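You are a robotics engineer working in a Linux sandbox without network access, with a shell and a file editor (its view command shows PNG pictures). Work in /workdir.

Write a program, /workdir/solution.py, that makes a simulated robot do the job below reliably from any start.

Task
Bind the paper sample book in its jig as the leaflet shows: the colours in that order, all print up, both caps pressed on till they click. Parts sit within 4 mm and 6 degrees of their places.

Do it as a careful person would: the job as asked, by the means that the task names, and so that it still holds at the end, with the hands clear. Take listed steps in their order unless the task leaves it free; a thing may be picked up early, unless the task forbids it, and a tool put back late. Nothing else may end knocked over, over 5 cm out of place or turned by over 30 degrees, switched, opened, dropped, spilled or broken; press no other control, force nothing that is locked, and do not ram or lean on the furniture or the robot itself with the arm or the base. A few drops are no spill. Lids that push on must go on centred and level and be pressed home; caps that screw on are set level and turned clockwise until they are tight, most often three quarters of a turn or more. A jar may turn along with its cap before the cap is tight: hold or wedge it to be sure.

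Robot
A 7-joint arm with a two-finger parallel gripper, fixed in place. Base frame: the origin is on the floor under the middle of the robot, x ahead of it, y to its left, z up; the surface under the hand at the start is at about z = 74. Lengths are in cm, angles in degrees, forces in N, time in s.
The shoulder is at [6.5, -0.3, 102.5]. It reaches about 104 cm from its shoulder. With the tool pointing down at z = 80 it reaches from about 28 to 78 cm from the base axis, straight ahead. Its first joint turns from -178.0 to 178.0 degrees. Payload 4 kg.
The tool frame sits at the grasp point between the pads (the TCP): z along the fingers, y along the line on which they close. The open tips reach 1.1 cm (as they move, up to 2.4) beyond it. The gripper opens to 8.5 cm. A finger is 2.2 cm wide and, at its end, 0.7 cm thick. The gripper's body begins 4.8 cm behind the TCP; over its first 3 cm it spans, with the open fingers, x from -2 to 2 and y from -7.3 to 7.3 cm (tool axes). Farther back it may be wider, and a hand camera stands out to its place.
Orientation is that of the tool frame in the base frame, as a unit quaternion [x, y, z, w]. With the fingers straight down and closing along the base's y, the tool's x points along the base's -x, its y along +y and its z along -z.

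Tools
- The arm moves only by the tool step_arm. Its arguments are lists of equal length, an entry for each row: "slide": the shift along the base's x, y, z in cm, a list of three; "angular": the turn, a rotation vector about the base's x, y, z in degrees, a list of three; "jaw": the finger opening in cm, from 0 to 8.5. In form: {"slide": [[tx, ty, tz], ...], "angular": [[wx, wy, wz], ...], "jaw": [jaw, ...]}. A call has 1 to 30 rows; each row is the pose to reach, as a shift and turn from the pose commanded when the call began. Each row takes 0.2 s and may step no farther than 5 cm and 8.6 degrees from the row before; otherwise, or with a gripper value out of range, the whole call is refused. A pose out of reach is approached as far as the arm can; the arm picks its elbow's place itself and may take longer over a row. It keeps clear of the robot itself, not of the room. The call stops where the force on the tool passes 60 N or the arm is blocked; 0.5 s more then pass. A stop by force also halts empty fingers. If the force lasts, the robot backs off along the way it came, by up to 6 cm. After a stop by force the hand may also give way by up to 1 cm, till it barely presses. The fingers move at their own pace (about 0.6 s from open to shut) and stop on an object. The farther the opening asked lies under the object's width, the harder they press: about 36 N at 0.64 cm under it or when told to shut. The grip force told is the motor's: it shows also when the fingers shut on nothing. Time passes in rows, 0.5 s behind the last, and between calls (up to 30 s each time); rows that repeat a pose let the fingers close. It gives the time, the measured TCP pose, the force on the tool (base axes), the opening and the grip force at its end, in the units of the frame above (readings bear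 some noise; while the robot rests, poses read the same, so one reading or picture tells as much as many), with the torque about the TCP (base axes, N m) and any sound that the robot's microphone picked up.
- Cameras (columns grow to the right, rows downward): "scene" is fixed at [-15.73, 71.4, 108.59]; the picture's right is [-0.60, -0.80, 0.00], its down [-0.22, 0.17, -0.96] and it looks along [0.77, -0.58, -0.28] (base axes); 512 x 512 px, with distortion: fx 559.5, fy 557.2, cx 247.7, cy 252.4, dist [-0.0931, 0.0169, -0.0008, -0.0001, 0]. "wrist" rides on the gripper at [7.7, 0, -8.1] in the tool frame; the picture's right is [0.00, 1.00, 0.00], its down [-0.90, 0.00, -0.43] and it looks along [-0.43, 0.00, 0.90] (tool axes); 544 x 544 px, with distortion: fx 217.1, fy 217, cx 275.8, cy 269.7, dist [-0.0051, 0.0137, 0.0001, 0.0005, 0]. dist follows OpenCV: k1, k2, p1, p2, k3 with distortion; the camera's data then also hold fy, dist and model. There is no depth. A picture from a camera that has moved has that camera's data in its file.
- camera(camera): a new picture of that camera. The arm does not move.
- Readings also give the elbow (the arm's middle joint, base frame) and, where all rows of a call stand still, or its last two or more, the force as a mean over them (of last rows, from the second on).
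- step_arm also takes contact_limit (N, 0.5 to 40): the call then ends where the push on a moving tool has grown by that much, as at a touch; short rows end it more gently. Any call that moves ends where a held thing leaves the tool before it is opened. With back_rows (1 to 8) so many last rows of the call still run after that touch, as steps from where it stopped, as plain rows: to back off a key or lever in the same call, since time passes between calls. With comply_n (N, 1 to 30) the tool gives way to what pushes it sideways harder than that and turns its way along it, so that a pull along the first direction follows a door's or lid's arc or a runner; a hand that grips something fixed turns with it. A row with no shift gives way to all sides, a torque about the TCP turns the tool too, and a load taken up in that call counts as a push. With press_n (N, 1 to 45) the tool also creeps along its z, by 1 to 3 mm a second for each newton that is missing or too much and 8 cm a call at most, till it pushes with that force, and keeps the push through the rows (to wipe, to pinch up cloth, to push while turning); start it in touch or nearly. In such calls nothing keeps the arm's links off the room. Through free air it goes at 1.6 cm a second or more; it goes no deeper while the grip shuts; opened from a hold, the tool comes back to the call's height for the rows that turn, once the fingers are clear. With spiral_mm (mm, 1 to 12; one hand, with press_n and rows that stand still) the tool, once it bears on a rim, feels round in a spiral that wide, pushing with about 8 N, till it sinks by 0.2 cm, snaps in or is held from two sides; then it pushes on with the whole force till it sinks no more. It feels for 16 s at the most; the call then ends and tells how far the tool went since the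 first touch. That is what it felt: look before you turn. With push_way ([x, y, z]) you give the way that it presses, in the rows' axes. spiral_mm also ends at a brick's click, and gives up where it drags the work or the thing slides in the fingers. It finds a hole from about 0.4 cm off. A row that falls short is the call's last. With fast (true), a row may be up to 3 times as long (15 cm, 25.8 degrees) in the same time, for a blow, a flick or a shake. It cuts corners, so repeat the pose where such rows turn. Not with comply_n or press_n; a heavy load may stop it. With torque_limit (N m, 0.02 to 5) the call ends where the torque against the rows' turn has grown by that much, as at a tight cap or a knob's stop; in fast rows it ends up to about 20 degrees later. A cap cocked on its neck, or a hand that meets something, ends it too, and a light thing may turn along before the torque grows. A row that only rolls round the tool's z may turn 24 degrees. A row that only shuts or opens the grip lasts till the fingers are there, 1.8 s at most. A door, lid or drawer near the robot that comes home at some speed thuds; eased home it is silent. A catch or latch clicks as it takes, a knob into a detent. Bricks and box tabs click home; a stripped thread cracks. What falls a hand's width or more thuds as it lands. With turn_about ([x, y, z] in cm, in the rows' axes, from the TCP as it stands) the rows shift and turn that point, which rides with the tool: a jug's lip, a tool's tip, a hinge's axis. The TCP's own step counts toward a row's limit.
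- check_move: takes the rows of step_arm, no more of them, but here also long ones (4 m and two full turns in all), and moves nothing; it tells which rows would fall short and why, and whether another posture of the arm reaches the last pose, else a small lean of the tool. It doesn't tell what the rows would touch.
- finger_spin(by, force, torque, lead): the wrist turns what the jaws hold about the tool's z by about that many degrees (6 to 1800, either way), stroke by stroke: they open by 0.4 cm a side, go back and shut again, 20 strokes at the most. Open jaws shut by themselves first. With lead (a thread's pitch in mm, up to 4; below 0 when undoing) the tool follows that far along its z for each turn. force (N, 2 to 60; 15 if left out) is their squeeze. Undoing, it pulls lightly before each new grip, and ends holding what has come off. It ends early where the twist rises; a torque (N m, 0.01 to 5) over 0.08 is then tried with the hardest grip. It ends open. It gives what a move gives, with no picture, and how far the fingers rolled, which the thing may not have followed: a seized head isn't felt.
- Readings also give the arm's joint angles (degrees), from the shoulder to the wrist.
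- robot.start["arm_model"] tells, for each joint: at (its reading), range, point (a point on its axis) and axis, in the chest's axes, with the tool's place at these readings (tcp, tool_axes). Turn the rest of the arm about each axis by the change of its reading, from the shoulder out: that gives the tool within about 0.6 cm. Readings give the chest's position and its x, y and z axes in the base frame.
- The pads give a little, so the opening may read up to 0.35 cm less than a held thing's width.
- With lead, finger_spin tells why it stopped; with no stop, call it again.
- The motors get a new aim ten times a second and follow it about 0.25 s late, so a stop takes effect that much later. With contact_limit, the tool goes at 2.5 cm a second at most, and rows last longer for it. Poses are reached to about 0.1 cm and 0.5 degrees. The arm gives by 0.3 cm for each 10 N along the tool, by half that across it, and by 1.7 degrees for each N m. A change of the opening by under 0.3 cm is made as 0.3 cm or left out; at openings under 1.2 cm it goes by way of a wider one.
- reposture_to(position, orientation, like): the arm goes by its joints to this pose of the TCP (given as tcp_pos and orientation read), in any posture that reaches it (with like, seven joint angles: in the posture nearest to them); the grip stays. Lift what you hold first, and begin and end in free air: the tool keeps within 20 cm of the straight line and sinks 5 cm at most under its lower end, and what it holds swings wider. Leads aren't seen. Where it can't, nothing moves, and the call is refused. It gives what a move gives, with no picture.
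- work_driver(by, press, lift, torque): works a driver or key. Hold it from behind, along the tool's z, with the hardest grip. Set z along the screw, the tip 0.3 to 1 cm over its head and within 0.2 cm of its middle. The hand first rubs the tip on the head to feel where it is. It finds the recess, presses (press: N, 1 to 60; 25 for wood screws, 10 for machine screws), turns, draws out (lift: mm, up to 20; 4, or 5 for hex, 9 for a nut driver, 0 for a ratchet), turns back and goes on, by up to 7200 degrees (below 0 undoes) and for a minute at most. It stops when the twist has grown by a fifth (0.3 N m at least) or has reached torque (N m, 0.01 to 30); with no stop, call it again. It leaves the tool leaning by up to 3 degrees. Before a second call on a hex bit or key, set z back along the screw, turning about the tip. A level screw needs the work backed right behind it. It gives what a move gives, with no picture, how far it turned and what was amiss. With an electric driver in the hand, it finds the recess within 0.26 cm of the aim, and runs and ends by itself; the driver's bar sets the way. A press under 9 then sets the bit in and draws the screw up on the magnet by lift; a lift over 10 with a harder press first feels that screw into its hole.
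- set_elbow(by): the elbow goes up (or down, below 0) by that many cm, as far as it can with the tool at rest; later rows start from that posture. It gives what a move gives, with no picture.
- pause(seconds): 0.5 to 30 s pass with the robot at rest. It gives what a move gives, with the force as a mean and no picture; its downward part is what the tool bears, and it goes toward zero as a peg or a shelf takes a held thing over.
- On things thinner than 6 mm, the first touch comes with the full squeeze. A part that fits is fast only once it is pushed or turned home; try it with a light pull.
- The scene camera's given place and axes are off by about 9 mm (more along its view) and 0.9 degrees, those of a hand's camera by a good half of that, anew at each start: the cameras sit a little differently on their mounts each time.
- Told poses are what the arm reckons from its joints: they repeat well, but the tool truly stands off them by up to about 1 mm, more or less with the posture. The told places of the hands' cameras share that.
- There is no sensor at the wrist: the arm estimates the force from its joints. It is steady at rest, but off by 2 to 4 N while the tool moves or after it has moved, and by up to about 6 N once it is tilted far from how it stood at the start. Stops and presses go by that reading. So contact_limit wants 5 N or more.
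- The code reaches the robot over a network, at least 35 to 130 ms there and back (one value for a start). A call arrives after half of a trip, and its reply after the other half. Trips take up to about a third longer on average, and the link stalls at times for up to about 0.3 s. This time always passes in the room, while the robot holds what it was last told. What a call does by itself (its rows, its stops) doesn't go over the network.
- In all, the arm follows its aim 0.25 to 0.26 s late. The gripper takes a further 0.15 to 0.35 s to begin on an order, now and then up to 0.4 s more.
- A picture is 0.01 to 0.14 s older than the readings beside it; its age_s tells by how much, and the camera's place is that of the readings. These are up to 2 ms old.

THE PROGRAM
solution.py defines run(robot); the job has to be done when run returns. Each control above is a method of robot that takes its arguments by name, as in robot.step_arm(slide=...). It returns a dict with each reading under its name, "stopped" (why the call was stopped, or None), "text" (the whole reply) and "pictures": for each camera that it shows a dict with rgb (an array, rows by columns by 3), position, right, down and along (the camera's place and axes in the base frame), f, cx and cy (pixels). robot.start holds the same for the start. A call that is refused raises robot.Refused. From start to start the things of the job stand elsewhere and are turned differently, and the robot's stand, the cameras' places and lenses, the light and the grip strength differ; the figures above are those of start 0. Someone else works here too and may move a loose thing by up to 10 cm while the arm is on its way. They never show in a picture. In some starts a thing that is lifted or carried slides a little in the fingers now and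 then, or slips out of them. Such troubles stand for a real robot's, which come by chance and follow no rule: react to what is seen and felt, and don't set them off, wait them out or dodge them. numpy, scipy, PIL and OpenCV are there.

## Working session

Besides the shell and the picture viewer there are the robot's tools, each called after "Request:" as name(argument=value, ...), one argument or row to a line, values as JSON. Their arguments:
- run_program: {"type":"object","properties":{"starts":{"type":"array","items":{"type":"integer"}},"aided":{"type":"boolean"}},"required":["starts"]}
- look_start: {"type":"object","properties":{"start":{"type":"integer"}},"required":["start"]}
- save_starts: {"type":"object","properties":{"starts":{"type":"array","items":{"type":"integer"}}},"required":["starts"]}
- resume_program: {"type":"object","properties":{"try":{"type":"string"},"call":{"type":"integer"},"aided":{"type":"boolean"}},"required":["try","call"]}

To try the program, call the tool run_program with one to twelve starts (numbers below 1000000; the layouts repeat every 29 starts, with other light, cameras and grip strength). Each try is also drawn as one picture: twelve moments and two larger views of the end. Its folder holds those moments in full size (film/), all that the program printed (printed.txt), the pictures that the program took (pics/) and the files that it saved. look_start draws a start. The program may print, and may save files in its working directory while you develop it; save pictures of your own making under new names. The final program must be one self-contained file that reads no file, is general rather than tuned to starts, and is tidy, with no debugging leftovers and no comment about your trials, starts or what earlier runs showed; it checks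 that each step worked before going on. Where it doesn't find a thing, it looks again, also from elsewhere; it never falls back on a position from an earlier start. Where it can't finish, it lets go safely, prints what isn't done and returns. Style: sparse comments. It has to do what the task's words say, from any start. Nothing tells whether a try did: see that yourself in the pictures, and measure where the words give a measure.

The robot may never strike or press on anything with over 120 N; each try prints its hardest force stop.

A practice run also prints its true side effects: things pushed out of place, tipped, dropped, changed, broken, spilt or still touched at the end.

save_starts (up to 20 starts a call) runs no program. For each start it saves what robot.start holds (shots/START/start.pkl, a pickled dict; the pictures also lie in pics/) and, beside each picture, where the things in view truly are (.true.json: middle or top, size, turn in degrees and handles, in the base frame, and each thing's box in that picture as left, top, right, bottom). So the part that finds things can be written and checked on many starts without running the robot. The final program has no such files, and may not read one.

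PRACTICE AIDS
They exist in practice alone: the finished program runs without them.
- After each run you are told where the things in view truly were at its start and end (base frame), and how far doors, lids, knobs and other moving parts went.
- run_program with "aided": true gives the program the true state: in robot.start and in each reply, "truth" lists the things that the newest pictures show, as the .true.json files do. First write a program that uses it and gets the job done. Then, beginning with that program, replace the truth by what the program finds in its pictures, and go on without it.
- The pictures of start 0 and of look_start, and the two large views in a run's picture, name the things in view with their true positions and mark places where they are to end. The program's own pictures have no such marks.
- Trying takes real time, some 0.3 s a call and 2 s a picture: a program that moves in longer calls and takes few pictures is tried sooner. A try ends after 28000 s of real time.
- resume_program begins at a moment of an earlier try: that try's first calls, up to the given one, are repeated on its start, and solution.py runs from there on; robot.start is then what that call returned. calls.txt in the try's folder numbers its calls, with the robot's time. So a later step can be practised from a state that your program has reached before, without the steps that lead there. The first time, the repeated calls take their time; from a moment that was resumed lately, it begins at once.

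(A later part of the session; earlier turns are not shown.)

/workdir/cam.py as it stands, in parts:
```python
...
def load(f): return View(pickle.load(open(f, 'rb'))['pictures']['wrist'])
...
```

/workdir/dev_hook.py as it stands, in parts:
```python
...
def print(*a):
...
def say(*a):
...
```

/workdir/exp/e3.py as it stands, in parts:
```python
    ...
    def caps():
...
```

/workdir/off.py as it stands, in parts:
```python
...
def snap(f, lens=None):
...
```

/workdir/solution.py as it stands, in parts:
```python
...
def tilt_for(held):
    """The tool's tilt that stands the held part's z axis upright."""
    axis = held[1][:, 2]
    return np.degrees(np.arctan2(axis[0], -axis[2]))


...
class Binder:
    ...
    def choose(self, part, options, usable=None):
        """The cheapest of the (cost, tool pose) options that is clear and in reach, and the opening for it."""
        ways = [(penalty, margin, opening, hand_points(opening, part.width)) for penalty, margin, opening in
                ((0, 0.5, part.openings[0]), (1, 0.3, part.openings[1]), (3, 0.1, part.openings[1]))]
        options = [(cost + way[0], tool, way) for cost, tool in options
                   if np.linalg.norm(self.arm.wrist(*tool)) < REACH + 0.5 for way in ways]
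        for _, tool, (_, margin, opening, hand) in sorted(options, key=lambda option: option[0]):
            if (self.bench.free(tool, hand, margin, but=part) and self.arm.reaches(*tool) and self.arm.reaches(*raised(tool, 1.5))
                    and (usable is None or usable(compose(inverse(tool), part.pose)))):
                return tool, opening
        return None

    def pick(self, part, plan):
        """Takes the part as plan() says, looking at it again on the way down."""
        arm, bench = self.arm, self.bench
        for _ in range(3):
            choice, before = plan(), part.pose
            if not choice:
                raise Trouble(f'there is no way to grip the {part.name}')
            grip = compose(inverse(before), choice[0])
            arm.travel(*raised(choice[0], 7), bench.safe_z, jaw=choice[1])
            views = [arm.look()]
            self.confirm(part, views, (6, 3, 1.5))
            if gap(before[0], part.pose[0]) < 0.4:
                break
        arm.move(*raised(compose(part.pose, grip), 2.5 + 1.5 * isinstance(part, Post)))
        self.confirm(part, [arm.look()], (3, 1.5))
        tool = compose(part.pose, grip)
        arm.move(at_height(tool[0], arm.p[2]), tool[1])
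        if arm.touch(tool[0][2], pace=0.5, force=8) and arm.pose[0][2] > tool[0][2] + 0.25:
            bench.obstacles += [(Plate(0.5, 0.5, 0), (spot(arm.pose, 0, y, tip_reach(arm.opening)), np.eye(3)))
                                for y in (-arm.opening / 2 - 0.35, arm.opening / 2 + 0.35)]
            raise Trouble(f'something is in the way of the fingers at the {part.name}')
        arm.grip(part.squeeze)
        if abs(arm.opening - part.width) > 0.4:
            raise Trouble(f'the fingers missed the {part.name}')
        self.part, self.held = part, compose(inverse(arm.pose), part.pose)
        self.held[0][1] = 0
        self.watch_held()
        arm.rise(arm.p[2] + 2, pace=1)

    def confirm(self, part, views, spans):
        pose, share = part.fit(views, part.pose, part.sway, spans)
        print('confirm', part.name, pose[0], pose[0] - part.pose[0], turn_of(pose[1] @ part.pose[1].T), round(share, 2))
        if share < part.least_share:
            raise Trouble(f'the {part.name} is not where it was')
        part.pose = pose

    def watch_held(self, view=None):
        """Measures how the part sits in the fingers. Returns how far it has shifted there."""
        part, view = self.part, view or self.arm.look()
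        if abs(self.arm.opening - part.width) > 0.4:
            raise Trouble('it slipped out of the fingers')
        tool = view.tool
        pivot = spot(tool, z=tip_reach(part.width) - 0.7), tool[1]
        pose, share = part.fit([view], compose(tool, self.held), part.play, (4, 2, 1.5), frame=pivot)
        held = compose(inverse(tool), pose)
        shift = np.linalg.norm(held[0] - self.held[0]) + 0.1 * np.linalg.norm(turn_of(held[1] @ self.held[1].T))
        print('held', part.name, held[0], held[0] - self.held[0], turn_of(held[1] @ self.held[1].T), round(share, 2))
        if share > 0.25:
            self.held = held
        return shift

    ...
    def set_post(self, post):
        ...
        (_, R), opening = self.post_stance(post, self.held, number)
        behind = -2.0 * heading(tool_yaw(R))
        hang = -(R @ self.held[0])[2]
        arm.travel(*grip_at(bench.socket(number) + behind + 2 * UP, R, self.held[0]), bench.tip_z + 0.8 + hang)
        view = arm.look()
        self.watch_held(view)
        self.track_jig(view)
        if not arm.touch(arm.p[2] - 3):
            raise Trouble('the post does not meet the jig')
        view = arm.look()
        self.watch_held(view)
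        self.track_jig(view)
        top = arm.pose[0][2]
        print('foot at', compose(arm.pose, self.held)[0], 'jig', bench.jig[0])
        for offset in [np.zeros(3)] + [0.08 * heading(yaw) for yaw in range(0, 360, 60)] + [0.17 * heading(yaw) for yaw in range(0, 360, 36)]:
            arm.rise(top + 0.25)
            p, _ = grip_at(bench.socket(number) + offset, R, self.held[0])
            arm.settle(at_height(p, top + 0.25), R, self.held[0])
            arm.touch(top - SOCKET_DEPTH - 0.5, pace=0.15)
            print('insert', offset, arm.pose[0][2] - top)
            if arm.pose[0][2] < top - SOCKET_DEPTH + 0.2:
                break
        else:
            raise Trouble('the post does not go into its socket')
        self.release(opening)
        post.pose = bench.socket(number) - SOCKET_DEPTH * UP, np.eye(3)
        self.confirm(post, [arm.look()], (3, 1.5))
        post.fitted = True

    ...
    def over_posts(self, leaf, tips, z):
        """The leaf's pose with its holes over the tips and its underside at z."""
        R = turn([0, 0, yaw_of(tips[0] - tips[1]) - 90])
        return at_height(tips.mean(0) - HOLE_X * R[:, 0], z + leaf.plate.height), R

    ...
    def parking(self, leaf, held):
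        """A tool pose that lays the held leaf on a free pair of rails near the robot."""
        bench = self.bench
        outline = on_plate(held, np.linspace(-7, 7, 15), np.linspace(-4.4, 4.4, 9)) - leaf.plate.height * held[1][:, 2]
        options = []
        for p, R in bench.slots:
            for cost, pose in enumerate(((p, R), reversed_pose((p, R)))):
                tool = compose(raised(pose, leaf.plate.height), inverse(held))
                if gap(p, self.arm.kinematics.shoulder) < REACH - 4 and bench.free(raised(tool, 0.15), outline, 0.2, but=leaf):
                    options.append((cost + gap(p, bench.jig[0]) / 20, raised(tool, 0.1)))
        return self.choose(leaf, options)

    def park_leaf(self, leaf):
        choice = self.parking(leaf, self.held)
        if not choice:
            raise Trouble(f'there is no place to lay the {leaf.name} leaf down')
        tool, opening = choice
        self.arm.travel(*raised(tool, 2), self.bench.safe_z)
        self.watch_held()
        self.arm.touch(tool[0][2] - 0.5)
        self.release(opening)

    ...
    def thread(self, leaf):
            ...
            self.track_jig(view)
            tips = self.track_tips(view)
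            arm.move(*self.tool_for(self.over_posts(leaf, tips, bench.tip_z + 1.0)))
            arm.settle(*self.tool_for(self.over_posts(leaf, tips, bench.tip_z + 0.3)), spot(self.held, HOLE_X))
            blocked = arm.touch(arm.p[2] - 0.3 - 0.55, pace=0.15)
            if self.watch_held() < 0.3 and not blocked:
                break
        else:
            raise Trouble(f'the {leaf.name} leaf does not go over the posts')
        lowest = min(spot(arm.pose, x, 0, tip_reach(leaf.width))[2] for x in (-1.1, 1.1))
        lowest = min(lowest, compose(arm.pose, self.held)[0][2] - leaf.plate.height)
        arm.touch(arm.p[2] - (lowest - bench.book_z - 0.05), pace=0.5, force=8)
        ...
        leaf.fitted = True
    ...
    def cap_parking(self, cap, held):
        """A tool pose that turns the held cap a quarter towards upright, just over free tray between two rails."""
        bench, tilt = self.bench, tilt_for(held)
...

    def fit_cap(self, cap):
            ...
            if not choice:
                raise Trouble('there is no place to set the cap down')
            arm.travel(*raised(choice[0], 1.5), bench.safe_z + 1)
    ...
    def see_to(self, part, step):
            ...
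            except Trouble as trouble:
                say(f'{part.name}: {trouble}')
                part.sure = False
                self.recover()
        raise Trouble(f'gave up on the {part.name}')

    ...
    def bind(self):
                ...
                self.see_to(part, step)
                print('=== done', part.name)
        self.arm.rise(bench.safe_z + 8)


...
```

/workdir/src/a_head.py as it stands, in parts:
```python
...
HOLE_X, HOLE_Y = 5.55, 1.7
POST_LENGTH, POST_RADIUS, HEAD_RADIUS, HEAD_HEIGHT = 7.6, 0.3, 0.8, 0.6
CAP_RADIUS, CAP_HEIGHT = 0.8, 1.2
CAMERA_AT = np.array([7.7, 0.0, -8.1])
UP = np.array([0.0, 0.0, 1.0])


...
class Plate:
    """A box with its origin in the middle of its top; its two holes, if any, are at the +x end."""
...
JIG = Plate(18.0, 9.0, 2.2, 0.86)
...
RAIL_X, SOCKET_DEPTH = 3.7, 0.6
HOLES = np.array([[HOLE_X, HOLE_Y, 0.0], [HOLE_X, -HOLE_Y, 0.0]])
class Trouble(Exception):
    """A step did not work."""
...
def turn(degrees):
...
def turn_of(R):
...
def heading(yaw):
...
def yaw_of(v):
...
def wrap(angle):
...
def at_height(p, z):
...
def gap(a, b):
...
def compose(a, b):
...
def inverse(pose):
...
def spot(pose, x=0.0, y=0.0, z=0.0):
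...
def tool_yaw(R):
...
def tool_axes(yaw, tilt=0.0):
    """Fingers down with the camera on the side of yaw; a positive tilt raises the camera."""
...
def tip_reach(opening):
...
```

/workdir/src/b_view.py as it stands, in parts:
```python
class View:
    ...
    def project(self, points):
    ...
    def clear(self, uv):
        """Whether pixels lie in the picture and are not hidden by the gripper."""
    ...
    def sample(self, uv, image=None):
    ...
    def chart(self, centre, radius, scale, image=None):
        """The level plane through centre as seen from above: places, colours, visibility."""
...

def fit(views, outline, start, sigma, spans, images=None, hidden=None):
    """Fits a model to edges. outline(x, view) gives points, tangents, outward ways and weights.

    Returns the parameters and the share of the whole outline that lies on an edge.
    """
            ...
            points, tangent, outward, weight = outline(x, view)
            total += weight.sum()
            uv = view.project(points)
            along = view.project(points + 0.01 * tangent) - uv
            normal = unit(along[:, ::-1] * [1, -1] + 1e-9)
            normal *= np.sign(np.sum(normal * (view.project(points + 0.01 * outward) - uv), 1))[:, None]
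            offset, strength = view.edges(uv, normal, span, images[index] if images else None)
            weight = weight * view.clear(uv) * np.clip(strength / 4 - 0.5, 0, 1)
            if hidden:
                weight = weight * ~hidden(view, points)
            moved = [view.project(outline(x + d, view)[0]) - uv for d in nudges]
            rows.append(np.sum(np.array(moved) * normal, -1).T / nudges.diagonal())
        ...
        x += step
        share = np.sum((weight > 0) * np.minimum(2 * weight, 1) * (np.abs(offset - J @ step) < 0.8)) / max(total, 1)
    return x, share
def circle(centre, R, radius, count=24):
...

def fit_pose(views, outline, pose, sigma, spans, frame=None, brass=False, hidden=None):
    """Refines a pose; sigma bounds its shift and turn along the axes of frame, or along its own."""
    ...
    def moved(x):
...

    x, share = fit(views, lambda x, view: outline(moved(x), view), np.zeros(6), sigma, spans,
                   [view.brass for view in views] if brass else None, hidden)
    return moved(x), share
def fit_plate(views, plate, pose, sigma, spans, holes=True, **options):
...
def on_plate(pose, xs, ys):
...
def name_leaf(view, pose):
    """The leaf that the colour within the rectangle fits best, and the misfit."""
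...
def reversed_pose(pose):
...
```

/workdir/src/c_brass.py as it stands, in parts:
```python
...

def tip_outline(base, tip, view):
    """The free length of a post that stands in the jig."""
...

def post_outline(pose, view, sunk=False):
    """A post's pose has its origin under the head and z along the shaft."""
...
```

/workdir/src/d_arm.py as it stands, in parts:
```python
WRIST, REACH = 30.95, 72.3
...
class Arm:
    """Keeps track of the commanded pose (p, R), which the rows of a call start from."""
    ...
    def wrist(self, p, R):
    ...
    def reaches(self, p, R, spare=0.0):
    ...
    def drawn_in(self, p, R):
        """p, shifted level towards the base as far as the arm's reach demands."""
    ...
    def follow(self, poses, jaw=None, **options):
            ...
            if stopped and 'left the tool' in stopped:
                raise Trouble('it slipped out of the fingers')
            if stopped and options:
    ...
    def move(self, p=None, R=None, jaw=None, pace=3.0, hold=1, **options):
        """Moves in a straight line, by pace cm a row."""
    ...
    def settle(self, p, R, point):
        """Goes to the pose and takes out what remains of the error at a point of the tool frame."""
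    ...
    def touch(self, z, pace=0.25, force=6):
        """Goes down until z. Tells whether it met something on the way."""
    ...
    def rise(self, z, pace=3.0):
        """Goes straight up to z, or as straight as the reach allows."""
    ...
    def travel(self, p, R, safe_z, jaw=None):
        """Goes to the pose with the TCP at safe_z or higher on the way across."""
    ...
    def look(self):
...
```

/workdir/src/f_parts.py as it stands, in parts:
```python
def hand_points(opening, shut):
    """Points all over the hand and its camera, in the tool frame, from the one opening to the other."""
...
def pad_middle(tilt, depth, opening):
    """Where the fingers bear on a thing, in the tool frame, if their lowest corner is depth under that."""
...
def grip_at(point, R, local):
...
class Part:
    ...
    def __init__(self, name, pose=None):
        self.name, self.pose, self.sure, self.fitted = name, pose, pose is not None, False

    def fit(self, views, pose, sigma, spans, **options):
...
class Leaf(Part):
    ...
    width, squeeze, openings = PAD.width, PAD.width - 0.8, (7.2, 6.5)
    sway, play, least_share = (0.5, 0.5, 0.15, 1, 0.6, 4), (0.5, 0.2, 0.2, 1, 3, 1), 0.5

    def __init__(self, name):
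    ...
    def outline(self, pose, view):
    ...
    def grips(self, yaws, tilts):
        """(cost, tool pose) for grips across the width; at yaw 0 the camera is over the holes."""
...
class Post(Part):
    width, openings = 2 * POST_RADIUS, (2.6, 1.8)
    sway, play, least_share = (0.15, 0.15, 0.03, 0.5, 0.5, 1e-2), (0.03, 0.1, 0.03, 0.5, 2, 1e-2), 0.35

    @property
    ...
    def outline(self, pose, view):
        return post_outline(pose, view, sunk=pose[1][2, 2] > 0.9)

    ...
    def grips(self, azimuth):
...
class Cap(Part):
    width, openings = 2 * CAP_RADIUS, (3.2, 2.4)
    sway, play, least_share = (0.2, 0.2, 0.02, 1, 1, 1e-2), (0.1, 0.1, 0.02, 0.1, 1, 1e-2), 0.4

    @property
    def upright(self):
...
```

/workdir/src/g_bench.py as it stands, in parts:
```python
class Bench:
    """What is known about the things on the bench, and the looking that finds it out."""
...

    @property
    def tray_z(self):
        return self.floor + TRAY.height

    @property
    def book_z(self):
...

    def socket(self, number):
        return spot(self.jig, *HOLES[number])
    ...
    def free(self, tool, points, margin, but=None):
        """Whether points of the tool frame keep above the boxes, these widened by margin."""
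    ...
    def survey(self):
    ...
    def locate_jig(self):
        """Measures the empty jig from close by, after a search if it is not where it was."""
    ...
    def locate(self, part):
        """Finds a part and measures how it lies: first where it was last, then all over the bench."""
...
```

```bash
cd /workdir && ls runs/010_start3; tail -32 runs/010_start3/printed.txt | cut -c1-240; cat exp/e3.py | tail -40
```

```text
calls.txt
film
film.png
pics
printed.txt
snap_001.pkl
snap_002.pkl
snap_003.pkl
snap_004.pkl
snap_005.pkl
snap_006.pkl
snap_007.pkl
snap_008.pkl
snap_009.pkl
snap_010.pkl
snap_011.pkl
snap_012.pkl
snap_013.pkl
snap_014.pkl
snap_015.pkl
snap_016.pkl
snap_017.pkl
solution.py
[29] step  89.6 [52.89, 30.15, 87.14] yaw 39.7 tilt 0.5 F [0.4, -0.4, 4.4] M [0.05, 0.02, -0.01] w 1.58 36.5  
[30] step  90.8 [52.96, 30.11, 87.14] yaw 39.6 tilt 0.7 F [-1.0, -0.5, 7.3] M [0.0, -0.07, -0.08] w 1.58 36.9  
[31] step  91.9 [52.95, 30.22, 87.15] yaw 39.6 tilt 0.6 F [-0.7, -0.8, 8.3] M [-0.05, 0.01, -0.05] w 1.58 36.9  
[32] step  93.1 [53.03, 30.18, 87.14] yaw 39.6 tilt 0.7 F [-0.4, 0.3, 8.9] M [-0.14, 0.07, 0.02] w 1.58 36.5  
[33] step  94.2 [53.04, 30.2, 87.14] yaw 39.8 tilt 0.8 F [-1.2, 0.0, 10.4] M [-0.12, -0.03, 0.05] w 1.58 36.7  
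[34] step  95.4 [53.07, 30.23, 87.01] yaw 39.8 tilt 0.8 F [-1.3, -0.2, 10.7] M [-0.14, -0.06, 0.07] w 1.58 37.1  
[35] step  96.5 [52.91, 30.16, 86.38] yaw 39.7 tilt 0.5 F [-0.5, -1.0, 5.1] M [0.22, -0.14, 0.13] w 1.58 37.0  
[36] step  97.7 [52.96, 30.21, 86.37] yaw 39.7 tilt 0.6 F [-0.1, -1.0, 6.7] M [0.2, -0.12, 0.11] w 1.58 36.6  
[37] step  98.8 [52.94, 30.2, 86.35] yaw 39.7 tilt 0.7 F [-1.2, -1.3, 6.9] M [0.33, -0.17, 0.13] w 1.58 37.0  
[38] step  100.0 [52.99, 30.15, 86.26] yaw 39.7 tilt 0.7 F [-0.9, 0.0, 8.2] M [0.14, -0.23, 0.08] w 1.58 36.4  
[39] step  101.2 [52.95, 30.15, 86.25] yaw 39.7 tilt 0.7 F [-0.8, -0.6, 8.4] M [0.12, -0.2, 0.14] w 1.58 36.9  
[40] step  102.3 [52.95, 30.18, 86.18] yaw 39.7 tilt 0.8 F [-1.0, -1.7, 11.7] M [0.33, -0.19, 0.14] w 1.58 36.7  
[41] step  103.5 [52.95, 30.21, 86.18] yaw 39.7 tilt 0.9 F [-1.0, -1.8, 12.8] M [0.34, -0.2, 0.14] w 1.58 36.3  
t: 103.5
tcp_pos: [52.95, 30.21, 86.18]
orientation: [0.941, 0.34, 0.007, -0.003]
contact_force: [-1.0, -1.8, 12.8]
mean force: [-1.04, -1.8, 12.65]
moment: [0.34, -0.2, 0.14]
gripper_width: 1.58
grip_force: 36.3
joint angles: [32.1, 42.7, -0.9, 78.5, 0.6, 57.9, 6.7]
elbow: [30.5, 14.7, 133.4]
joints allow a turn about the tool's z of: [220.0, -210.0]
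chest position: [-0.03, -0.03, 102.48]
chest axes: [[1.0, 0.0, 0.0002], [0.0, 1.0, 0.0001], [-0.0002, -0.0001, 1.0]]
[42] snap 14
[43] step  106.2 [52.91, 30.18, 86.19] yaw 39.7 tilt 0.8 F [-0.8, -0.6, 0.2] M [0.16, -0.04, 0.02] w 2.99 0.0  ['heard: snap']
[44] snap 15
[45] step  107.6 [52.9, 30.12, 92.01] yaw 39.7 tilt 0.0 F [-0.5, -0.5, 0.5] M [0.14, 0.03, 0.05] w 2.99 0.0  
[46] snap 16
[47] snap 17

LENS3 = np.array([-0.238,-0.635,-0.272,-0.25,-0.51,-0.59,-.59,-.25,-.32])
def run(robot):
    robot = Spy(robot)
    a = Arm(robot); a.lens = LENS3
    jig = (np.array([58.19, 32.44, 77.4]), turn([0, 0, -139.69]))
    socks = jig[0] + HOLES @ jig[1].T
    def caps():
        L = robot.camera(camera='wrist')
        c = [np.array(t['centre']) for t in L['truth'] if 'cap' in t['name']]
        print(c); return c
    for i, c in enumerate(([54.1, 14.8, 75.8],)):
        R = tool_axes(40)
        a.move(at_height(a.p, 100), R)
        a.move(at_height(c, 100)); caps()
        for z in (96, 92, 88, 85, 82):
            a.move(at_height(c, z), jaw=3.2); c = min(caps(), key=lambda k: gap(k, c))
        cap = np.array(c), np.eye(3)
        a.move(at_height(c, 81), jaw=3.2); v = a.look()
        cap, share = fit_brass([v], cap_outline, cap, (.4, .4, 1e-3, 1e-2, 1e-2, 1e-2), (5, 3, 1.5)); print(cap[0], share)
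        a.move(at_height(cap[0], 75.45 + 2.46), pace=1); a.look()
        a.move(jaw=0, hold=4); a.look()
        if not a.move(at_height(a.p, 90), pace=1.5): print('LOST'); return
        a.look()
        a.move(at_height(socks[1], 90), R); a.look()
        a.move(at_height(socks[1], 87.6), pace=1); a.look()
        a.move(at_height(socks[1], 85), pace=0.15, contact_limit=6); a.look()
        for k in range(14):
            a.move(a.p - 0.12 * UP, hold=2)
            if a.force[2] > 45: break
        print(a.reading['text'])
        a.look()
        a.move(jaw=3.0, hold=3); a.look()
        a.move(at_height(a.p, 92)); a.look()
    robot.camera(camera='scene')
```

```bash
cd /workdir && cp -r src src_v1 && python3 - <<'EOF'
import re
def sub(f, a, b, n=1):
    s = open(f).read()
    assert s.count(a) >= 1, (f, a)
    open(f, 'w').write(s.replace(a, b) if n == 0 else s.replace(a, b, n))

# share relative to what is in sight
sub('src/b_view.py', """            total += weight.sum()
            uv = view.project(points)
""", """            uv = view.project(points)
            weight = weight * view.clear(uv)
            total += np.minimum(2 * weight, 1).sum()
""")
sub('src/b_view.py', """            weight = weight * view.clear(uv) * np.clip(strength / 4 - 0.5, 0, 1)
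            if hidden:
                weight = weight * ~hidden(view, points)
""", """            weight = weight * np.clip(strength / 4 - 0.5, 0, 1)
""")
sub('src/b_view.py', "share = np.sum((weight > 0) * np.minimum(2 * weight, 1) * (np.abs(offset - J @ step) < 0.8)) / max(total, 1)",
    "share = np.sum(np.minimum(2 * weight, 1) * (np.abs(offset - J @ step) < 0.8)) / max(total, 20)")
sub('src/b_view.py', "def fit(views, outline, start, sigma, spans, images=None, hidden=None):", "def fit(views, outline, start, sigma, spans, images=None):")
sub('src/b_view.py', "Returns the parameters and the share of the whole outline that lies on an edge.", "Returns the parameters and the share of the visible outline that lies on an edge.")
sub('src/b_view.py', "frame=None, brass=False, hidden=None):", "frame=None, brass=False):")
sub('src/b_view.py', """    x, share = fit(views, lambda x, view: outline(moved(x), view), np.zeros(6), sigma, spans,
                   [view.brass for view in views] if brass else None, hidden)""", """    images = [view.brass for view in views] if brass else None
    x, share = fit(views, lambda x, view: outline(moved(x), view), np.zeros(6), sigma, spans, images)""")

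s = open('src/c_brass.py').read()
a = s.index('def tip_outline'); b = s.index('def post_outline')
s = s[:a] + '''def find_tip(view, expected, radius):
    """Where a post's flat tip shows as a light disc in a darker ring, or None."""
    steps = np.linspace(-radius, radius, int(radius / 0.02) + 1)
    centres = on_plate((expected, np.eye(3)), steps, steps)
    ring, green = circle(np.zeros(3), np.eye(3), 1.0, 16)[0], np.ascontiguousarray(view.rgb[..., 1])
    inner, outer = (np.log(view.sample(view.project(centres[:, None] + r * ring), green) + 20) for r in (0.13, 0.27))
    contrast = np.minimum(inner - outer, 0.2).mean(1) - inner.std(1)
    best = centres[np.argmax(contrast)]
    x, share = fit([view], lambda x, _: circle(best + [x[0], x[1], 0], np.eye(3), TIP_RADIUS + x[2]),
                   np.zeros(3), (0.05, 0.05, 0.02), (1.5, 1), [green])
    print('  disc', best + [x[0], x[1], 0] - expected, round(x[2], 3), round(contrast.max(), 2), round(share, 2))
    return best + [x[0], x[1], 0] if contrast.max() > 0.04 and share > 0.6 else None


''' + s[b:]
open('src/c_brass.py', 'w').write(s)
sub('src/a_head.py', "POST_LENGTH, POST_RADIUS, HEAD_RADIUS, HEAD_HEIGHT = 7.6, 0.3, 0.8, 0.6", "POST_LENGTH, POST_RADIUS, TIP_RADIUS = 7.6, 0.3, 0.2\nHEAD_RADIUS, HEAD_HEIGHT = 0.8, 0.6")
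EOF
cat > t6.py <<'EOF'
exec(open('off.py').read())
import sys
run=sys.argv[1]; ns=[int(n) for n in sys.argv[2:]]
S=pickle.load(open(f'runs/{run}/state.pkl','rb'))
rows=[]
for k in (0,1):
    row=[]
    for n in ns:
        v=snap(f'runs/{run}/snap_{n:03d}.pkl',S['lens'])
        tip=at_height(spot(S['jig'],*HOLES[k]),S['floor']+10.4-0.05)
        t=find_tip(v,tip,0.35)
        pl,c,seen=v.chart(tip,0.8,70)
        im=np.ascontiguousarray(c[:,:,::-1].clip(0,255).astype(np.uint8))
        if t is not None: cv2.circle(im,tuple(np.round((t-tip)[:2]*70+56).astype(int).tolist()),2,(255,0,0),-1)
        row.append(im[::-1])
    rows.append(np.hstack(row))
cv2.imwrite('v/a.png',np.vstack(rows))
EOF
python3 t6.py 013_start0 40 50 56 62 68 74 80 41 51 69 75 81
```

```text
  disc [-0.08  0.04  0.  ] -0.003 0.18 1.0
  disc [-0.08  0.03  0.  ] -0.002 0.19 1.0
  disc [-0.03 -0.    0.  ] 0.001 0.18 1.0
  disc [-0.04  0.01  0.  ] -0.001 0.17 1.0
  disc [-0.03  0.01  0.  ] 0.004 0.19 1.0
  disc [-0.04  0.02  0.  ] 0.004 0.19 1.0
  disc [-0.01  0.01  0.  ] 0.007 0.19 1.0
  disc [-0.1  -0.02  0.  ] 0.006 0.19 1.0
  disc [-0.08  0.01  0.  ] 0.013 0.18 1.0
  disc [-0.05  0.03  0.  ] 0.008 0.19 1.0
  disc [-0.04  0.    0.  ] 0.011 0.18 1.0
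  disc [-0.    0.09  0.  ] -0.011 0.14 0.83
  disc [-0.08  0.04  0.  ] -0.007 0.17 1.0
  disc [-0.08  0.05  0.  ] -0.008 0.16 1.0
  disc [-0.03  0.02  0.  ] -0.005 0.18 1.0
  disc [-0.04  0.03  0.  ] -0.003 0.17 1.0
  disc [-0.01  0.03  0.  ] -0.002 0.18 1.0
  disc [-0.03  0.05  0.  ] -0.005 0.18 1.0
  disc [0.01 0.03 0.  ] 0.004 0.19 1.0
  disc [-0.07 -0.02  0.  ] 0.004 0.19 1.0
  disc [-0.05  0.02  0.  ] 0.009 0.18 1.0
  disc [-0.02  0.05  0.  ] 0.007 0.19 1.0
  disc [-0.01  0.02  0.  ] 0.001 0.18 1.0
  disc [-0.01  0.04  0.  ] 0.011 0.18 1.0
```

```bash
cd /workdir && python3 - <<'EOF'
def sub(f, a, b, n=1):
    s = open(f).read()
    assert s.count(a) >= 1, (f, a)
    open(f, 'w').write(s.replace(a, b) if n == 0 else s.replace(a, b, n))
f='src/f_parts.py'
sub(f, """    sway, play, least_share = (0.5, 0.5, 0.15, 1, 0.6, 4), (0.5, 0.2, 0.2, 1, 3, 1), 0.5
""", """    sway, play = (0.5, 0.5, 0.15, 1, 0.6, 4), (0.5, 0.2, 0.2, 1, 3, 1)
    slides = [(x, 0, pitch) for x in np.linspace(-1.5, 1.5, 11) for pitch in (-14, -7, 0, 7, 14)]
""")
sub(f, """    sway, play, least_share = (0.15, 0.15, 0.03, 0.5, 0.5, 1e-2), (0.03, 0.1, 0.03, 0.5, 2, 1e-2), 0.35
""", """    sway, play = (0.15, 0.15, 0.03, 0.5, 0.5, 1e-2), (0.05, 0.1, 0.03, 0.5, 2, 1e-2)
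    slides = [(0, z, pitch) for z in (0, 0.4, 0.8) for pitch in range(-16, 17, 2)]
""")
sub(f, "return post_outline(pose, view, sunk=pose[1][2, 2] > 0.9)", "return post_outline(pose, view, sunk=pose[1][2, 2] > 0.9 and not self.in_hand)")
sub(f, """    sway, play, least_share = (0.2, 0.2, 0.02, 1, 1, 1e-2), (0.1, 0.1, 0.02, 0.1, 1, 1e-2), 0.4
""", """    sway, play = (0.2, 0.2, 0.02, 1, 1, 1e-2), (0.1, 0.1, 0.02, 0.1, 1, 1e-2)
    slides = [(x, z, pitch) for x in (-0.4, 0, 0.4) for z in (-0.2, 0, 0.25, 0.5) for pitch in (-12, 0, 12)]
""")
sub(f, "        self.name, self.pose, self.sure, self.fitted = name, pose, pose is not None, False\n",
       "        self.name, self.pose = name, pose\n        self.sure = self.in_hand = self.fitted = False\n")
EOF
cat > src/h_job.py <<'EOF'


def tilt_for(held):
    """The tool's tilt that stands the held part's z axis upright."""
    axis = held[1][:, 2]
    return np.degrees(np.arctan2(axis[0], -axis[2]))


def raised(pose, by):
    return pose[0] + by * UP, pose[1]


def rings(*radii):
    """Level offsets to try one after another, the nearest first."""
    return [np.zeros(3)] + [r * heading(yaw) for n, r in enumerate(radii) for yaw in range(0, 360, 60 // (n + 1))]


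class Binder:
    def __init__(self, robot):
        self.arm = Arm(robot)
        self.bench = Bench(self.arm)
        self.part = self.held = self.taken_at = None

    # Handling that all parts share. held is the pose of the part in the tool frame.

    def choose(self, part, options, usable=None):
        """The cheapest of the (cost, tool pose) options that is clear and in reach, and the opening for it."""
        ways = [(penalty, margin, opening, hand_points(opening, part.width)) for penalty, margin, opening in
                ((0, 0.5, part.openings[0]), (1, 0.3, part.openings[1]), (3, 0.1, part.openings[1]))]
        options = [(cost + way[0], tool, way) for cost, tool in options
                   if np.linalg.norm(self.arm.wrist(*tool)) < REACH + 0.5 for way in ways]
        for _, tool, (_, margin, opening, hand) in sorted(options, key=lambda option: option[0]):
            if (self.bench.free(tool, hand, margin, but=part) and self.arm.reaches(*tool) and self.arm.reaches(*raised(tool, 1.5))
                    and (usable is None or usable(compose(inverse(tool), part.pose)))):
                return tool, opening
        return None

    def pick(self, part, plan):
        """Takes the part as plan() says, looking at it again on the way down."""
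        arm, bench = self.arm, self.bench
        for _ in range(3):
            choice, before = plan(), part.pose
            if not choice:
                raise Trouble(f'there is no way to grip the {part.name}')
            grip = compose(inverse(before), choice[0])
            arm.travel(*raised(choice[0], 7), bench.safe_z, jaw=choice[1])
            self.confirm(part, [arm.look()], (6, 3, 1.5))
            if gap(before[0], part.pose[0]) < 0.4:
                break
        arm.move(*raised(compose(part.pose, grip), 2.5 + 1.5 * isinstance(part, Post)))
        self.confirm(part, [arm.look()], (3, 1.5))
        tool = compose(part.pose, grip)
        arm.move(at_height(tool[0], arm.p[2]), tool[1])
        arm.touch(tool[0][2], pace=0.5, force=8)
        if arm.pose[0][2] > tool[0][2] + 0.25:
            bench.obstacles += [(Plate(0.5, 0.5, 0), (spot(arm.pose, 0, y, tip_reach(arm.opening)), np.eye(3)))
                                for y in (-arm.opening / 2 - 0.35, arm.opening / 2 + 0.35)]
            raise Trouble(f'something is in the way of the fingers at the {part.name}')
        arm.grip(part.squeeze)
        if abs(arm.opening - part.width) > 0.4:
            arm.grip(choice[1])
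            raise Trouble(f'the fingers missed the {part.name}')
        self.part, self.held, self.taken_at = part, compose(inverse(arm.pose), part.pose), part.pose
        self.held[0][1], part.in_hand = 0, True
        arm.rise(arm.p[2] + 2, pace=1)
        self.watch_held()

    def confirm(self, part, views, spans):
        pose, share = part.fit(views, part.pose, part.sway, spans)
        print('confirm', part.name, pose[0], pose[0] - part.pose[0], turn_of(pose[1] @ part.pose[1].T), round(share, 2))
        if share < 0.5:
            raise Trouble(f'the {part.name} is not where it was')
        part.pose = pose

    def watch_held(self, view=None):
        """Measures how the part sits in the fingers. Returns how far it has shifted there."""
        part, view = self.part, view or self.arm.look()
        if abs(self.arm.opening - part.width) > 0.4:
            raise Trouble('it slipped out of the fingers')
        pivot = spot(view.tool, z=tip_reach(part.width) - 0.7), view.tool[1]
        local = compose(inverse(pivot), compose(view.tool, self.held))

        def refit(x, z, pitch):
            start = compose(pivot, compose((np.array([x, 0, z]), turn([0, pitch, 0])), local))
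            return part.fit([view], start, part.play, (4, 2, 1.5), frame=pivot)

        pose, share = refit(0, 0, 0)
        if share < 0.75:
            best = max((refit(*slide) for slide in part.slides), key=lambda found: found[1])
            print('  searched', round(share, 2), round(best[1], 2))
            pose, share = best if best[1] > share + 0.1 else (pose, share)
        held = compose(inverse(view.tool), pose)
        shift = np.linalg.norm(held[0] - self.held[0]) + 0.1 * np.linalg.norm(turn_of(held[1] @ self.held[1].T))
        print('held', part.name, held[0], held[0] - self.held[0], turn_of(held[1] @ self.held[1].T), round(share, 2))
        if share > 0.45:
            self.held = held
        return shift

    def tool_for(self, pose):
        return compose(pose, inverse(self.held))

    def upright_at(self, point, yaw):
        """The tool pose that stands the held part upright with its origin at the point."""
        return grip_at(point, tool_axes(yaw, tilt_for(self.held)), self.held[0])

    def stances(self, held, point):
        """(cost, tool pose) for the yaws at which the hand may stand a part upright at the point."""
        if not -36 < tilt_for(held) < 62:
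            return []
        azimuth = self.arm.azimuth(point)
        tools = [(swing, grip_at(point, tool_axes(azimuth + swing, tilt_for(held)), held[0])) for swing in range(-165, 181, 15)]
        return [(abs(swing) / 120, tool) for swing, tool in tools if np.linalg.norm(self.arm.wrist(*raised(tool, 3))) < REACH]

    def let_go(self):
        part, self.part = self.part, None
        part.pose, part.in_hand = compose(self.arm.pose, self.held), False

    def release(self, opening):
        self.let_go()
        self.arm.grip(opening)
        self.arm.rise(self.arm.p[2] + 3, pace=1)

    def push_down(self, point, yaws, part, lowest):
        """Brings the shut fingertips down on the point, at one of the yaws, until they meet something."""
        local = pad_middle(0, 0, 0)
        tools = [(abs(wrap(yaw - self.arm.azimuth(point))) / 120 + tilt / 5, grip_at(point, tool_axes(yaw, tilt), pad_middle(tilt, 0, 0)))
                 for yaw in yaws for tilt in (0, 10, 20)]
        tools = [option for option in tools if self.arm.reaches(*raised(option[1], 1.5))]
        if not tools:
            raise Trouble(f'there is no way to press on the {part.name}')
        tool = min(tools, key=lambda option: option[0])[1]
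        self.arm.travel(*raised(tool, 1.0), self.bench.safe_z + 0.6, jaw=0)
        self.arm.touch(tool[0][2] + lowest - point[2], pace=0.3, force=10)
        return point[2] + self.arm.pose[0][2] - tool[0][2]

    # Posts

    def post_stance(self, post, held, number):
        bench = self.bench
        line = yaw_of(bench.socket(0) - bench.socket(1))
        return self.choose(post, [(cost + 20 * (abs(np.cos(np.radians(tool_yaw(tool[1]) - line))) > 0.75), tool)
                                  for cost, tool in self.stances(held, bench.socket(number) - SOCKET_DEPTH * UP)])

    def set_post(self, post):
        arm, bench, number = self.arm, self.bench, self.bench.posts.index(post)
        self.pick(post, lambda: self.choose(post, post.grips(arm.azimuth(post.pose[0])),
                                            lambda held: self.post_stance(post, held, number)))
        choice = self.post_stance(post, self.held, number)
        if not choice:
            raise Trouble('there is no way to stand the post in its socket')
        yaw, opening = tool_yaw(choice[0][1]), choice[1]
        beside = min((spot(bench.jig, HOLE_X + x, HOLES[number, 1] + y) for x, y in ((-2, 0), (2, 0))), key=lambda p: p @ heading(yaw))
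        arm.travel(*self.upright_at(beside + 2 * UP, yaw), self.upright_at((bench.tip_z + 0.8) * UP, yaw)[0][2])
        view = arm.look()
        self.watch_held(view)
        self.track_jig(view)
        arm.move(*self.upright_at(at_height(beside, bench.jig[0][2] + 1.5), yaw))
        if not arm.touch(arm.p[2] - 2.5):
            raise Trouble('the post does not meet the jig')
        print('foot at', compose(arm.pose, self.held)[0], 'jig', bench.jig[0])
        self.held[0][:] += (bench.jig[0][2] - compose(arm.pose, self.held)[0][2]) * arm.pose[1][2]
        arm.rise(arm.p[2] + 0.25)
        view = arm.look()
        self.watch_held(view)
        self.track_jig(view)
        for offset in rings(0.09, 0.18):
            tool = self.upright_at(bench.socket(number) + offset + 0.25 * UP, yaw)
            arm.rise(tool[0][2])
            arm.settle(*tool, self.held[0])
            arm.touch(tool[0][2] - SOCKET_DEPTH - 0.7, pace=0.15)
            print('insert', offset, arm.pose[0][2] - tool[0][2] + 0.25)
            if arm.pose[0][2] < tool[0][2] - SOCKET_DEPTH - 0.05:
                break
        else:
            raise Trouble('the post does not go into its socket')
        self.release(opening)
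        post.pose = bench.socket(number) - SOCKET_DEPTH * UP, np.eye(3)
        self.confirm(post, [arm.look()], (3, 1.5))
        post.fitted = True

    def track_jig(self, view):
        bench = self.bench
        pose, share = fit_plate([view], JIG, bench.jig, (0.3, 0.3, 1e-3, 1e-2, 1e-2, 1), (4, 2, 1.5), holes=not bench.leaves[0].fitted)
        print('jig', pose[0], pose[0] - bench.jig[0], turn_of(pose[1] @ bench.jig[1].T), round(share, 2))
        if share > 0.3:
            bench.jig = pose

    def track_tips(self, view, radius=0.35):
        """Measures where the posts' tips are. Tells which of them showed."""
        found = [find_tip(view, tip, radius) for tip in self.bench.tips]
        for post, tip in zip(self.bench.posts, found):
            if tip is not None:
                post.pose = tip - POST_LENGTH * UP, np.eye(3)
        return [tip is not None for tip in found]

    # Leaves

    def over_posts(self, leaf, z):
        """The leaf's pose with its holes over the tips and its underside at z."""
        tips = self.bench.tips
        R = turn([0, 0, yaw_of(tips[0] - tips[1]) - 90])
        return at_height(tips.mean(0) - HOLE_X * R[:, 0], z + leaf.plate.height), R

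    def can_thread(self, leaf, held):
        tools = [compose(self.over_posts(leaf, z), inverse(held)) for z in (self.bench.tip_z + 1.5, self.bench.book_z)]
        return all(self.arm.reaches(*tool, spare=0.3) for tool in tools)

    def lay_leaf(self, leaf):
        def plan():
            return self.choose(leaf, leaf.grips((0,), (0, 12, 24)), lambda held: self.can_thread(leaf, held))

        if not plan():
            self.pick(leaf, lambda: self.choose(leaf, leaf.grips((180, 0), (15, 30, 40, 48, 55, 62)), lambda held: self.parking(leaf, held)))
            self.park_leaf(leaf)
        self.pick(leaf, plan)
        self.thread(leaf)
        self.seat(leaf)

    def parking(self, leaf, held):
        """A tool pose that lays the held leaf on a free pair of rails near the robot."""
        bench = self.bench
        outline = on_plate(held, np.linspace(-7, 7, 15), np.linspace(-4.4, 4.4, 9)) - leaf.plate.height * held[1][:, 2]
        options = []
        for p, R in bench.slots:
            for cost, pose in enumerate(((p, R), reversed_pose((p, R)))):
                tool = compose(raised(pose, leaf.plate.height), inverse(held))
                if gap(p, self.arm.kinematics.shoulder) < REACH - 4 and bench.free(raised(tool, 0.15), outline, 0.2, but=leaf):
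                    options.append((cost + gap(p, bench.jig[0]) / 20, raised(tool, 0.1)))
        return self.choose(leaf, options)

    def park_leaf(self, leaf):
        choice = self.parking(leaf, self.held)
        if not choice:
            raise Trouble(f'there is no place to lay the {leaf.name} leaf down')
        tool, opening = choice
        self.arm.travel(*raised(tool, 2), self.bench.safe_z)
        self.watch_held()
        self.arm.touch(tool[0][2] - 0.5)
        self.release(opening)

    def thread(self, leaf):
        """Brings the held leaf over the posts and down to the book."""
        arm, bench = self.arm, self.bench
        entered = bench.tip_z - leaf.plate.height - 0.1

        def lower(z, offset, **options):
            now = spot(compose(arm.pose, self.held), HOLE_X)[2] - leaf.plate.height
            p, R = self.tool_for(self.over_posts(leaf, now))
            arm.settle(p + offset, R, spot(self.held, HOLE_X))
            arm.touch(arm.p[2] + z - now, **options)
            print('lower', z, offset, arm.pose[0][2] - (p[2] + z - now))
            return arm.pose[0][2] < p[2] + z - now + 0.15

        for attempt, offset in enumerate([np.zeros(3)] + rings(0.1)):
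            pose = self.over_posts(leaf, bench.tip_z + 1.5)
            tool = self.tool_for((spot(pose, -2.4), pose[1]))
            if attempt:
                arm.rise(tool[0][2], pace=1)
                arm.move(arm.drawn_in(*tool), tool[1])
            else:
                arm.travel(*tool, bench.safe_z)
            view = arm.look()
            self.watch_held(view)
            self.track_jig(view)
            if not all(self.track_tips(view)):
                raise Trouble('the posts are not where they were')
            arm.move(*self.tool_for(self.over_posts(leaf, bench.tip_z + 1.0)))
            arm.move(*self.tool_for(self.over_posts(leaf, bench.tip_z + 0.3)))
            through = lower(entered, offset, pace=0.15)
            view = arm.look()
            self.watch_held(view)
            underside = spot(compose(arm.pose, self.held), HOLE_X)[2] - leaf.plate.height
            if through and underside < entered + 0.25:
                self.track_tips(view, 0.2)
                break
        else:
            raise Trouble(f'the {leaf.name} leaf does not go over the posts')
        overhang = underside - min(spot(arm.pose, x, 0, tip_reach(leaf.width))[2] for x in (-1.1, 1.1))
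        for offset in rings(0.08):
            if lower(bench.book_z + max(overhang, 0) + 0.05, offset, pace=0.5, force=8):
                break
        self.release(leaf.openings[0])

    def hang(self, leaf):
        """How far above its place the leaf's holes are on the posts, or None if it is not on them."""
        arm, bench = self.arm, self.bench
        flat = self.over_posts(leaf, bench.book_z)
        view, fits = arm.look(), []
        for lift in np.arange(0, bench.tip_z - bench.book_z, 0.6):
            for pitch in {0, min(np.degrees(lift / 12.3), 12)}:
                R = flat[1] @ turn([0, -pitch, 0])
                fits.append(leaf.fit([view], (spot(flat, HOLE_X, 0, lift) - HOLE_X * R[:, 0], R), (0.1, 0.1, 0.3, 1, 3, 2), (3, 1.5)))
        pose, share = max(fits, key=lambda found: found[1])
        print('hang', leaf.name, np.round([f[1] for f in fits], 2), spot(pose, HOLE_X) - spot(flat, HOLE_X), turn_of(pose[1] @ flat[1].T), name_leaf(view, pose))
        return spot(pose, HOLE_X)[2] - flat[0][2] if share > 0.5 else None

    def seat(self, leaf):
        """Makes sure that the leaf lies flat on the book, and pushes it down where it hangs on the posts."""
        arm, bench = self.arm, self.bench
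        leaf.pose = self.over_posts(leaf, bench.book_z)
        arm.rise(bench.safe_z)
        lift = self.hang(leaf)
        if lift is None:
            raise Trouble(f'the {leaf.name} leaf is not on the posts')
        if lift > 0.3:
            yaw, top = yaw_of(leaf.pose[1][:, 0]), leaf.pose[0][2]
            reached = self.push_down(at_height(spot(leaf.pose, HOLE_X), bench.tip_z), (yaw, yaw + 180), leaf, top - 0.5)
            print('pushed', reached - top)
            arm.rise(bench.safe_z, pace=1)
            if reached > top + 0.3:
                raise Trouble(f'the {leaf.name} leaf does not go down the posts')
        leaf.fitted = True

    # Caps

    def cap_stance(self, cap, held, number):
        post = self.bench.posts[number]
        options = self.stances(held, at_height(post.pose[0], self.bench.tip_z + 0.05))
        pose, post.pose = post.pose, None
        choice = self.choose(cap, options)
        post.pose = pose
        return choice

    def cap_parking(self, cap, held):
        """A tool pose that turns the held cap a quarter towards upright, just over free tray between two rails."""
        bench, tilt = self.bench, tilt_for(held)
        tilts = [t for t in ((tilt,) if cap.pose[1][2, 2] > -0.6 else (wrap(tilt + 90), wrap(tilt - 90))) if -37 < t < 62]
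        options = []
        for t in tilts:
            for p, R in bench.slots:
                for yaw in yaw_of(R[:, 0]) + np.arange(0, 360, 45):
                    tool = grip_at(at_height(p, bench.tray_z), tool_axes(yaw, t), held[0])
                    corner = min(spot(tool, x, 0, tip_reach(cap.width))[2] for x in (-1.1, 1.1))
                    tool = raised(tool, max(bench.tray_z - corner, CAP_RADIUS - 0.2) + 0.1)
                    cost = abs(gap(p, self.arm.kinematics.shoulder) - 55) / 10 + abs(wrap(yaw - self.arm.azimuth(p))) / 90
                    options.append((cost, tool))
        return self.choose(cap, options)

    def turn_cap(self, cap):
        arm, bench = self.arm, self.bench
        self.pick(cap, lambda: self.choose(cap, cap.grips(arm.azimuth(cap.pose[0]), (55, -35, 60, -30)),
                                           lambda held: self.cap_parking(cap, held)))
        choice = self.cap_parking(cap, self.held)
        if not choice:
            raise Trouble('there is no place to set the cap down')
        arm.travel(*raised(choice[0], 1.5), bench.safe_z + 1)
        arm.touch(choice[0][0][2] - 0.4)
        self.release(choice[1])
        bench.locate(cap)

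    def fit_cap(self, cap):
        arm, bench, number = self.arm, self.bench, self.bench.caps.index(cap)
        for _ in range(4):
            if not cap.upright:
                self.turn_cap(cap)
        self.pick(cap, lambda: self.choose(cap, cap.grips(arm.azimuth(cap.pose[0]), (0, 12, 24, 36, 48)),
                                           lambda held: self.cap_stance(cap, held, number)))
        choice = self.cap_stance(cap, self.held, number)
        if not choice:
            raise Trouble('there is no way to bring the cap to its post')
        yaw, opening = tool_yaw(choice[0][1]), choice[1]
        arm.travel(*self.upright_at(bench.tips[number] + 1.6 * UP - 1.2 * heading(yaw), yaw), bench.safe_z + 1)
        view = arm.look()
        self.watch_held(view)
        if not self.track_tips(view)[number]:
            raise Trouble('the post is not where it was')
        tip = bench.tips[number]
        arm.move(*self.upright_at(tip + 1.4 * UP, yaw))
        arm.settle(*self.upright_at(tip + (CAP_HEIGHT / 2 + 0.3) * UP, yaw), self.held[0])
        arm.clicked = False
        arm.touch(arm.p[2] - 1.2, pace=0.15)
        print('cap z', compose(arm.pose, self.held)[0][2] - bench.tip_z)
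        for force in (12, 18, 25):
            if not arm.clicked:
                arm.move(hold=10, press_n=force, push_way=[0, 0, -1])
                arm.move()
                print('cap z', compose(arm.pose, self.held)[0][2] - bench.tip_z)
        arm.look()
        self.release(opening)
        cap.pose = at_height(tip, bench.book_z + CAP_HEIGHT / 2 + 0.1), np.eye(3)
        self.confirm(cap, [arm.look()], (4, 2, 1.5))
        top = self.push_down(tip + 1.2 * UP, range(0, 360, 30), cap, bench.tip_z)
        print('cap top', top - bench.tip_z, arm.clicked)
        for force in (30, 45):
            if not arm.clicked:
                arm.move(hold=10, press_n=force, push_way=[0, 0, -1])
                arm.move()
        arm.rise(bench.safe_z + 1, pace=1)
        if not arm.clicked:
            raise Trouble('the cap does not click')
        cap.fitted = True

    # The job

    def see_to(self, part, step):
        for attempt in range(ATTEMPTS):
            try:
                if not part.sure:
                    self.bench.locate(part)
                return step(part)
            except Trouble as trouble:
                say(f'{part.name}: {trouble}')
                part.sure = False
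                self.recover()
        raise Trouble(f'gave up on the {part.name}')

    def recover(self):
        """Puts back what the fingers still hold and takes the hand out of the way."""
        arm, part = self.arm, self.part
        if part and abs(arm.opening - part.width) < 0.4:
            tool = self.tool_for(self.taken_at)
            arm.travel(*raised(tool, 2), self.bench.safe_z + 8 * isinstance(part, Post))
            arm.touch(tool[0][2] - 0.3)
            self.release(part.openings[1])
        elif part:
            self.let_go()
        arm.look()
        arm.rise(self.bench.safe_z + 3)

    def bind(self):
        bench = self.bench
        bench.survey()
        bench.locate_jig()
        for parts, step in ((bench.posts, self.set_post), (bench.leaves, self.lay_leaf), (bench.caps, self.fit_cap)):
            for part in parts:
                self.see_to(part, step)
                print('=== done', part.name)
        self.arm.rise(bench.safe_z + 8)
EOF
python3 - <<'EOF'
def sub(f, a, b, n=1):
    s = open(f).read()
    assert s.count(a) >= 1, (f, a)
    open(f, 'w').write(s.replace(a, b) if n == 0 else s.replace(a, b, n))
sub('src/g_bench.py', """    def socket(self, number):""", """    @property
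    def tips(self):
        return np.array([at_height(post.pose[0], self.tip_z) for post in self.posts])

    def socket(self, number):""")
sub('src/a_head.py', "UP = np.array([0.0, 0.0, 1.0])", "UP = np.array([0.0, 0.0, 1.0])\nATTEMPTS = 3")
sub('src/h_job.py', "        local = pad_middle(0, 0, 0)\n", "")
EOF
cat > t7.py <<'EOF'
exec(open('off.py').read())
S=pickle.load(open('runs/013_start0/state.pkl','rb'))
class A: opening=0.61
b=Binder.__new__(Binder); b.arm=A()
for ns,z in (((24,25,26),7.13),((33,34,35),7.22)):
    b.part=Post('p'); b.part.in_hand=True
    b.held=(np.array([-0.05,0,z]),np.diag([1.,-1,-1]))
    for n in ns:
        t=time.time(); b.watch_held(snap(f'runs/013_start0/snap_{n:03d}.pkl',S['lens'])); print(time.time()-t)
A.opening=5.59
for name,n,z in (('grey',40,1.52),('purple',50,1.14),('yellow',68,1.14),('red',80,1.1)):
  for d in ((0,0),(0.7,0),(-0.5,6)):
    b.part=Leaf(name); b.held=(np.array([d[0],0,z]),turn([0,d[1],0])@np.diag([1.,-1,-1]))
    t=time.time(); b.watch_held(snap(f'runs/013_start0/snap_{n:03d}.pkl',S['lens'])); print(time.time()-t)
EOF
python3 t7.py
```

```text
  searched 0.6 0.8
held p [-0.4  -0.1   7.91] [-0.35 -0.1   0.78] [ 0.2  -3.82 -0.01] 0.8
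0.45974016189575195
held p [-0.41  0.    7.92] [-0.   0.1  0. ] [-0.2  -0.03 -0.  ] 0.8
0.02680182456970215
held p [-0.41  0.07  7.92] [-0.01  0.06  0.  ] [-0.17 -0.07 -0.  ] 0.75
0.02602672576904297
  searched 0.5 0.65
held p [-0.64  0.1   7.98] [-0.59  0.1   0.76] [-0.18 -5.82  0.01] 0.65
0.44687604904174805
held p [-0.63  0.03  7.99] [ 0.01 -0.06  0.  ] [0.12 0.08 0.  ] 0.75
0.027404069900512695
held p [-0.71  0.03  7.98] [-0.08 -0.01 -0.01] [ 0.02 -0.71  0.  ] 0.75
0.027416467666625977
held grey [-0.   -0.02  1.51] [-0.   -0.02 -0.01] [-0.02  0.16  0.35] 0.82
0.026975631713867188
  searched 0.56 0.82
held grey [-0.   -0.02  1.51] [-0.7  -0.02 -0.01] [-0.02  0.17  0.34] 0.82
0.40981483459472656
  searched 0.44 0.82
held grey [-0.   -0.02  1.51] [ 0.5  -0.02 -0.01] [ 0.   -5.83  0.34] 0.82
0.39992547035217285
held purple [ 0.02 -0.01  1.14] [ 0.02 -0.01 -0.  ] [ 0.19 -0.14 -0.07] 0.94
0.024930238723754883
  searched 0.47 0.94
held purple [ 0.02 -0.01  1.14] [-0.68 -0.01  0.  ] [ 0.2  -0.08 -0.07] 0.94
0.3939096927642822
  searched 0.37 0.94
held purple [ 0.02 -0.01  1.13] [ 0.52 -0.01 -0.01] [ 0.17 -6.19 -0.08] 0.94
0.37891578674316406
held yellow [0.01 0.01 1.14] [ 0.01  0.01 -0.  ] [ 0.09 -0.25 -0.07] 0.97
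0.025070905685424805
  searched 0.49 0.97
held yellow [0.01 0.01 1.14] [-0.69  0.01 -0.  ] [ 0.09 -0.25 -0.07] 0.97
0.38784098625183105
  searched 0.41 0.97
held yellow [0.01 0.01 1.13] [ 0.51  0.01 -0.01] [ 0.01 -6.31 -0.08] 0.97
0.3835620880126953
held red [0.02 0.02 1.06] [ 0.02  0.02 -0.04] [-0.53 -0.11  0.02] 0.91
0.023478031158447266
  searched 0.52 0.91
held red [0.02 0.02 1.06] [-0.68  0.02 -0.04] [-0.42 -0.08  0.02] 0.91
0.395658016204834
  searched 0.32 0.91
held red [0.02 0.02 1.06] [ 0.52  0.02 -0.04] [-0.42 -6.1   0.04] 0.91
0.41083312034606934
```

```bash
cd /workdir && cat > t8.py <<'EOF'
exec(open('off.py').read())
S=pickle.load(open('runs/013_start0/state.pkl','rb'))
ims=[];ims2=[]
for n,z in ((25,7.13),(26,7.13),(34,7.22),(35,7.22)):
    v=snap(f'runs/013_start0/snap_{n:03d}.pkl',S['lens'])
    pose=compose(v.tool,(np.array([-0.03,0,z]),np.diag([1.,-1,-1])))
    P,T,O,W=post_outline(pose,v)
    uv=v.project(P); c=np.round(v.project(pose[0])).astype(int); k=6
    x0,y0=c[0]-25,c[1]-22
    im=cv2.resize(v.rgb[y0:y0+50,x0:x0+50,::-1].astype(np.uint8),None,fx=k,fy=k,interpolation=cv2.INTER_CUBIC)
    b=cv2.resize(np.dstack([np.clip(v.brass[y0:y0+50,x0:x0+50]*1.5+30,0,255).astype(np.uint8)]*3),None,fx=k,fy=k,interpolation=cv2.INTER_CUBIC)
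    for q,w,cl in zip(uv,W,v.clear(uv)):
        if w>0:
            for I in (im,b): cv2.circle(I,tuple(np.round((q-[x0,y0]+.5)*k).astype(int).tolist()),2,(0,0,255) if cl else (255,0,0),-1)
    ims.append(im); ims2.append(b)
cv2.imwrite('v/a.png',np.vstack([np.hstack(ims),np.hstack(ims2)]))
EOF
python3 t8.py
```

```text
(no output)
```

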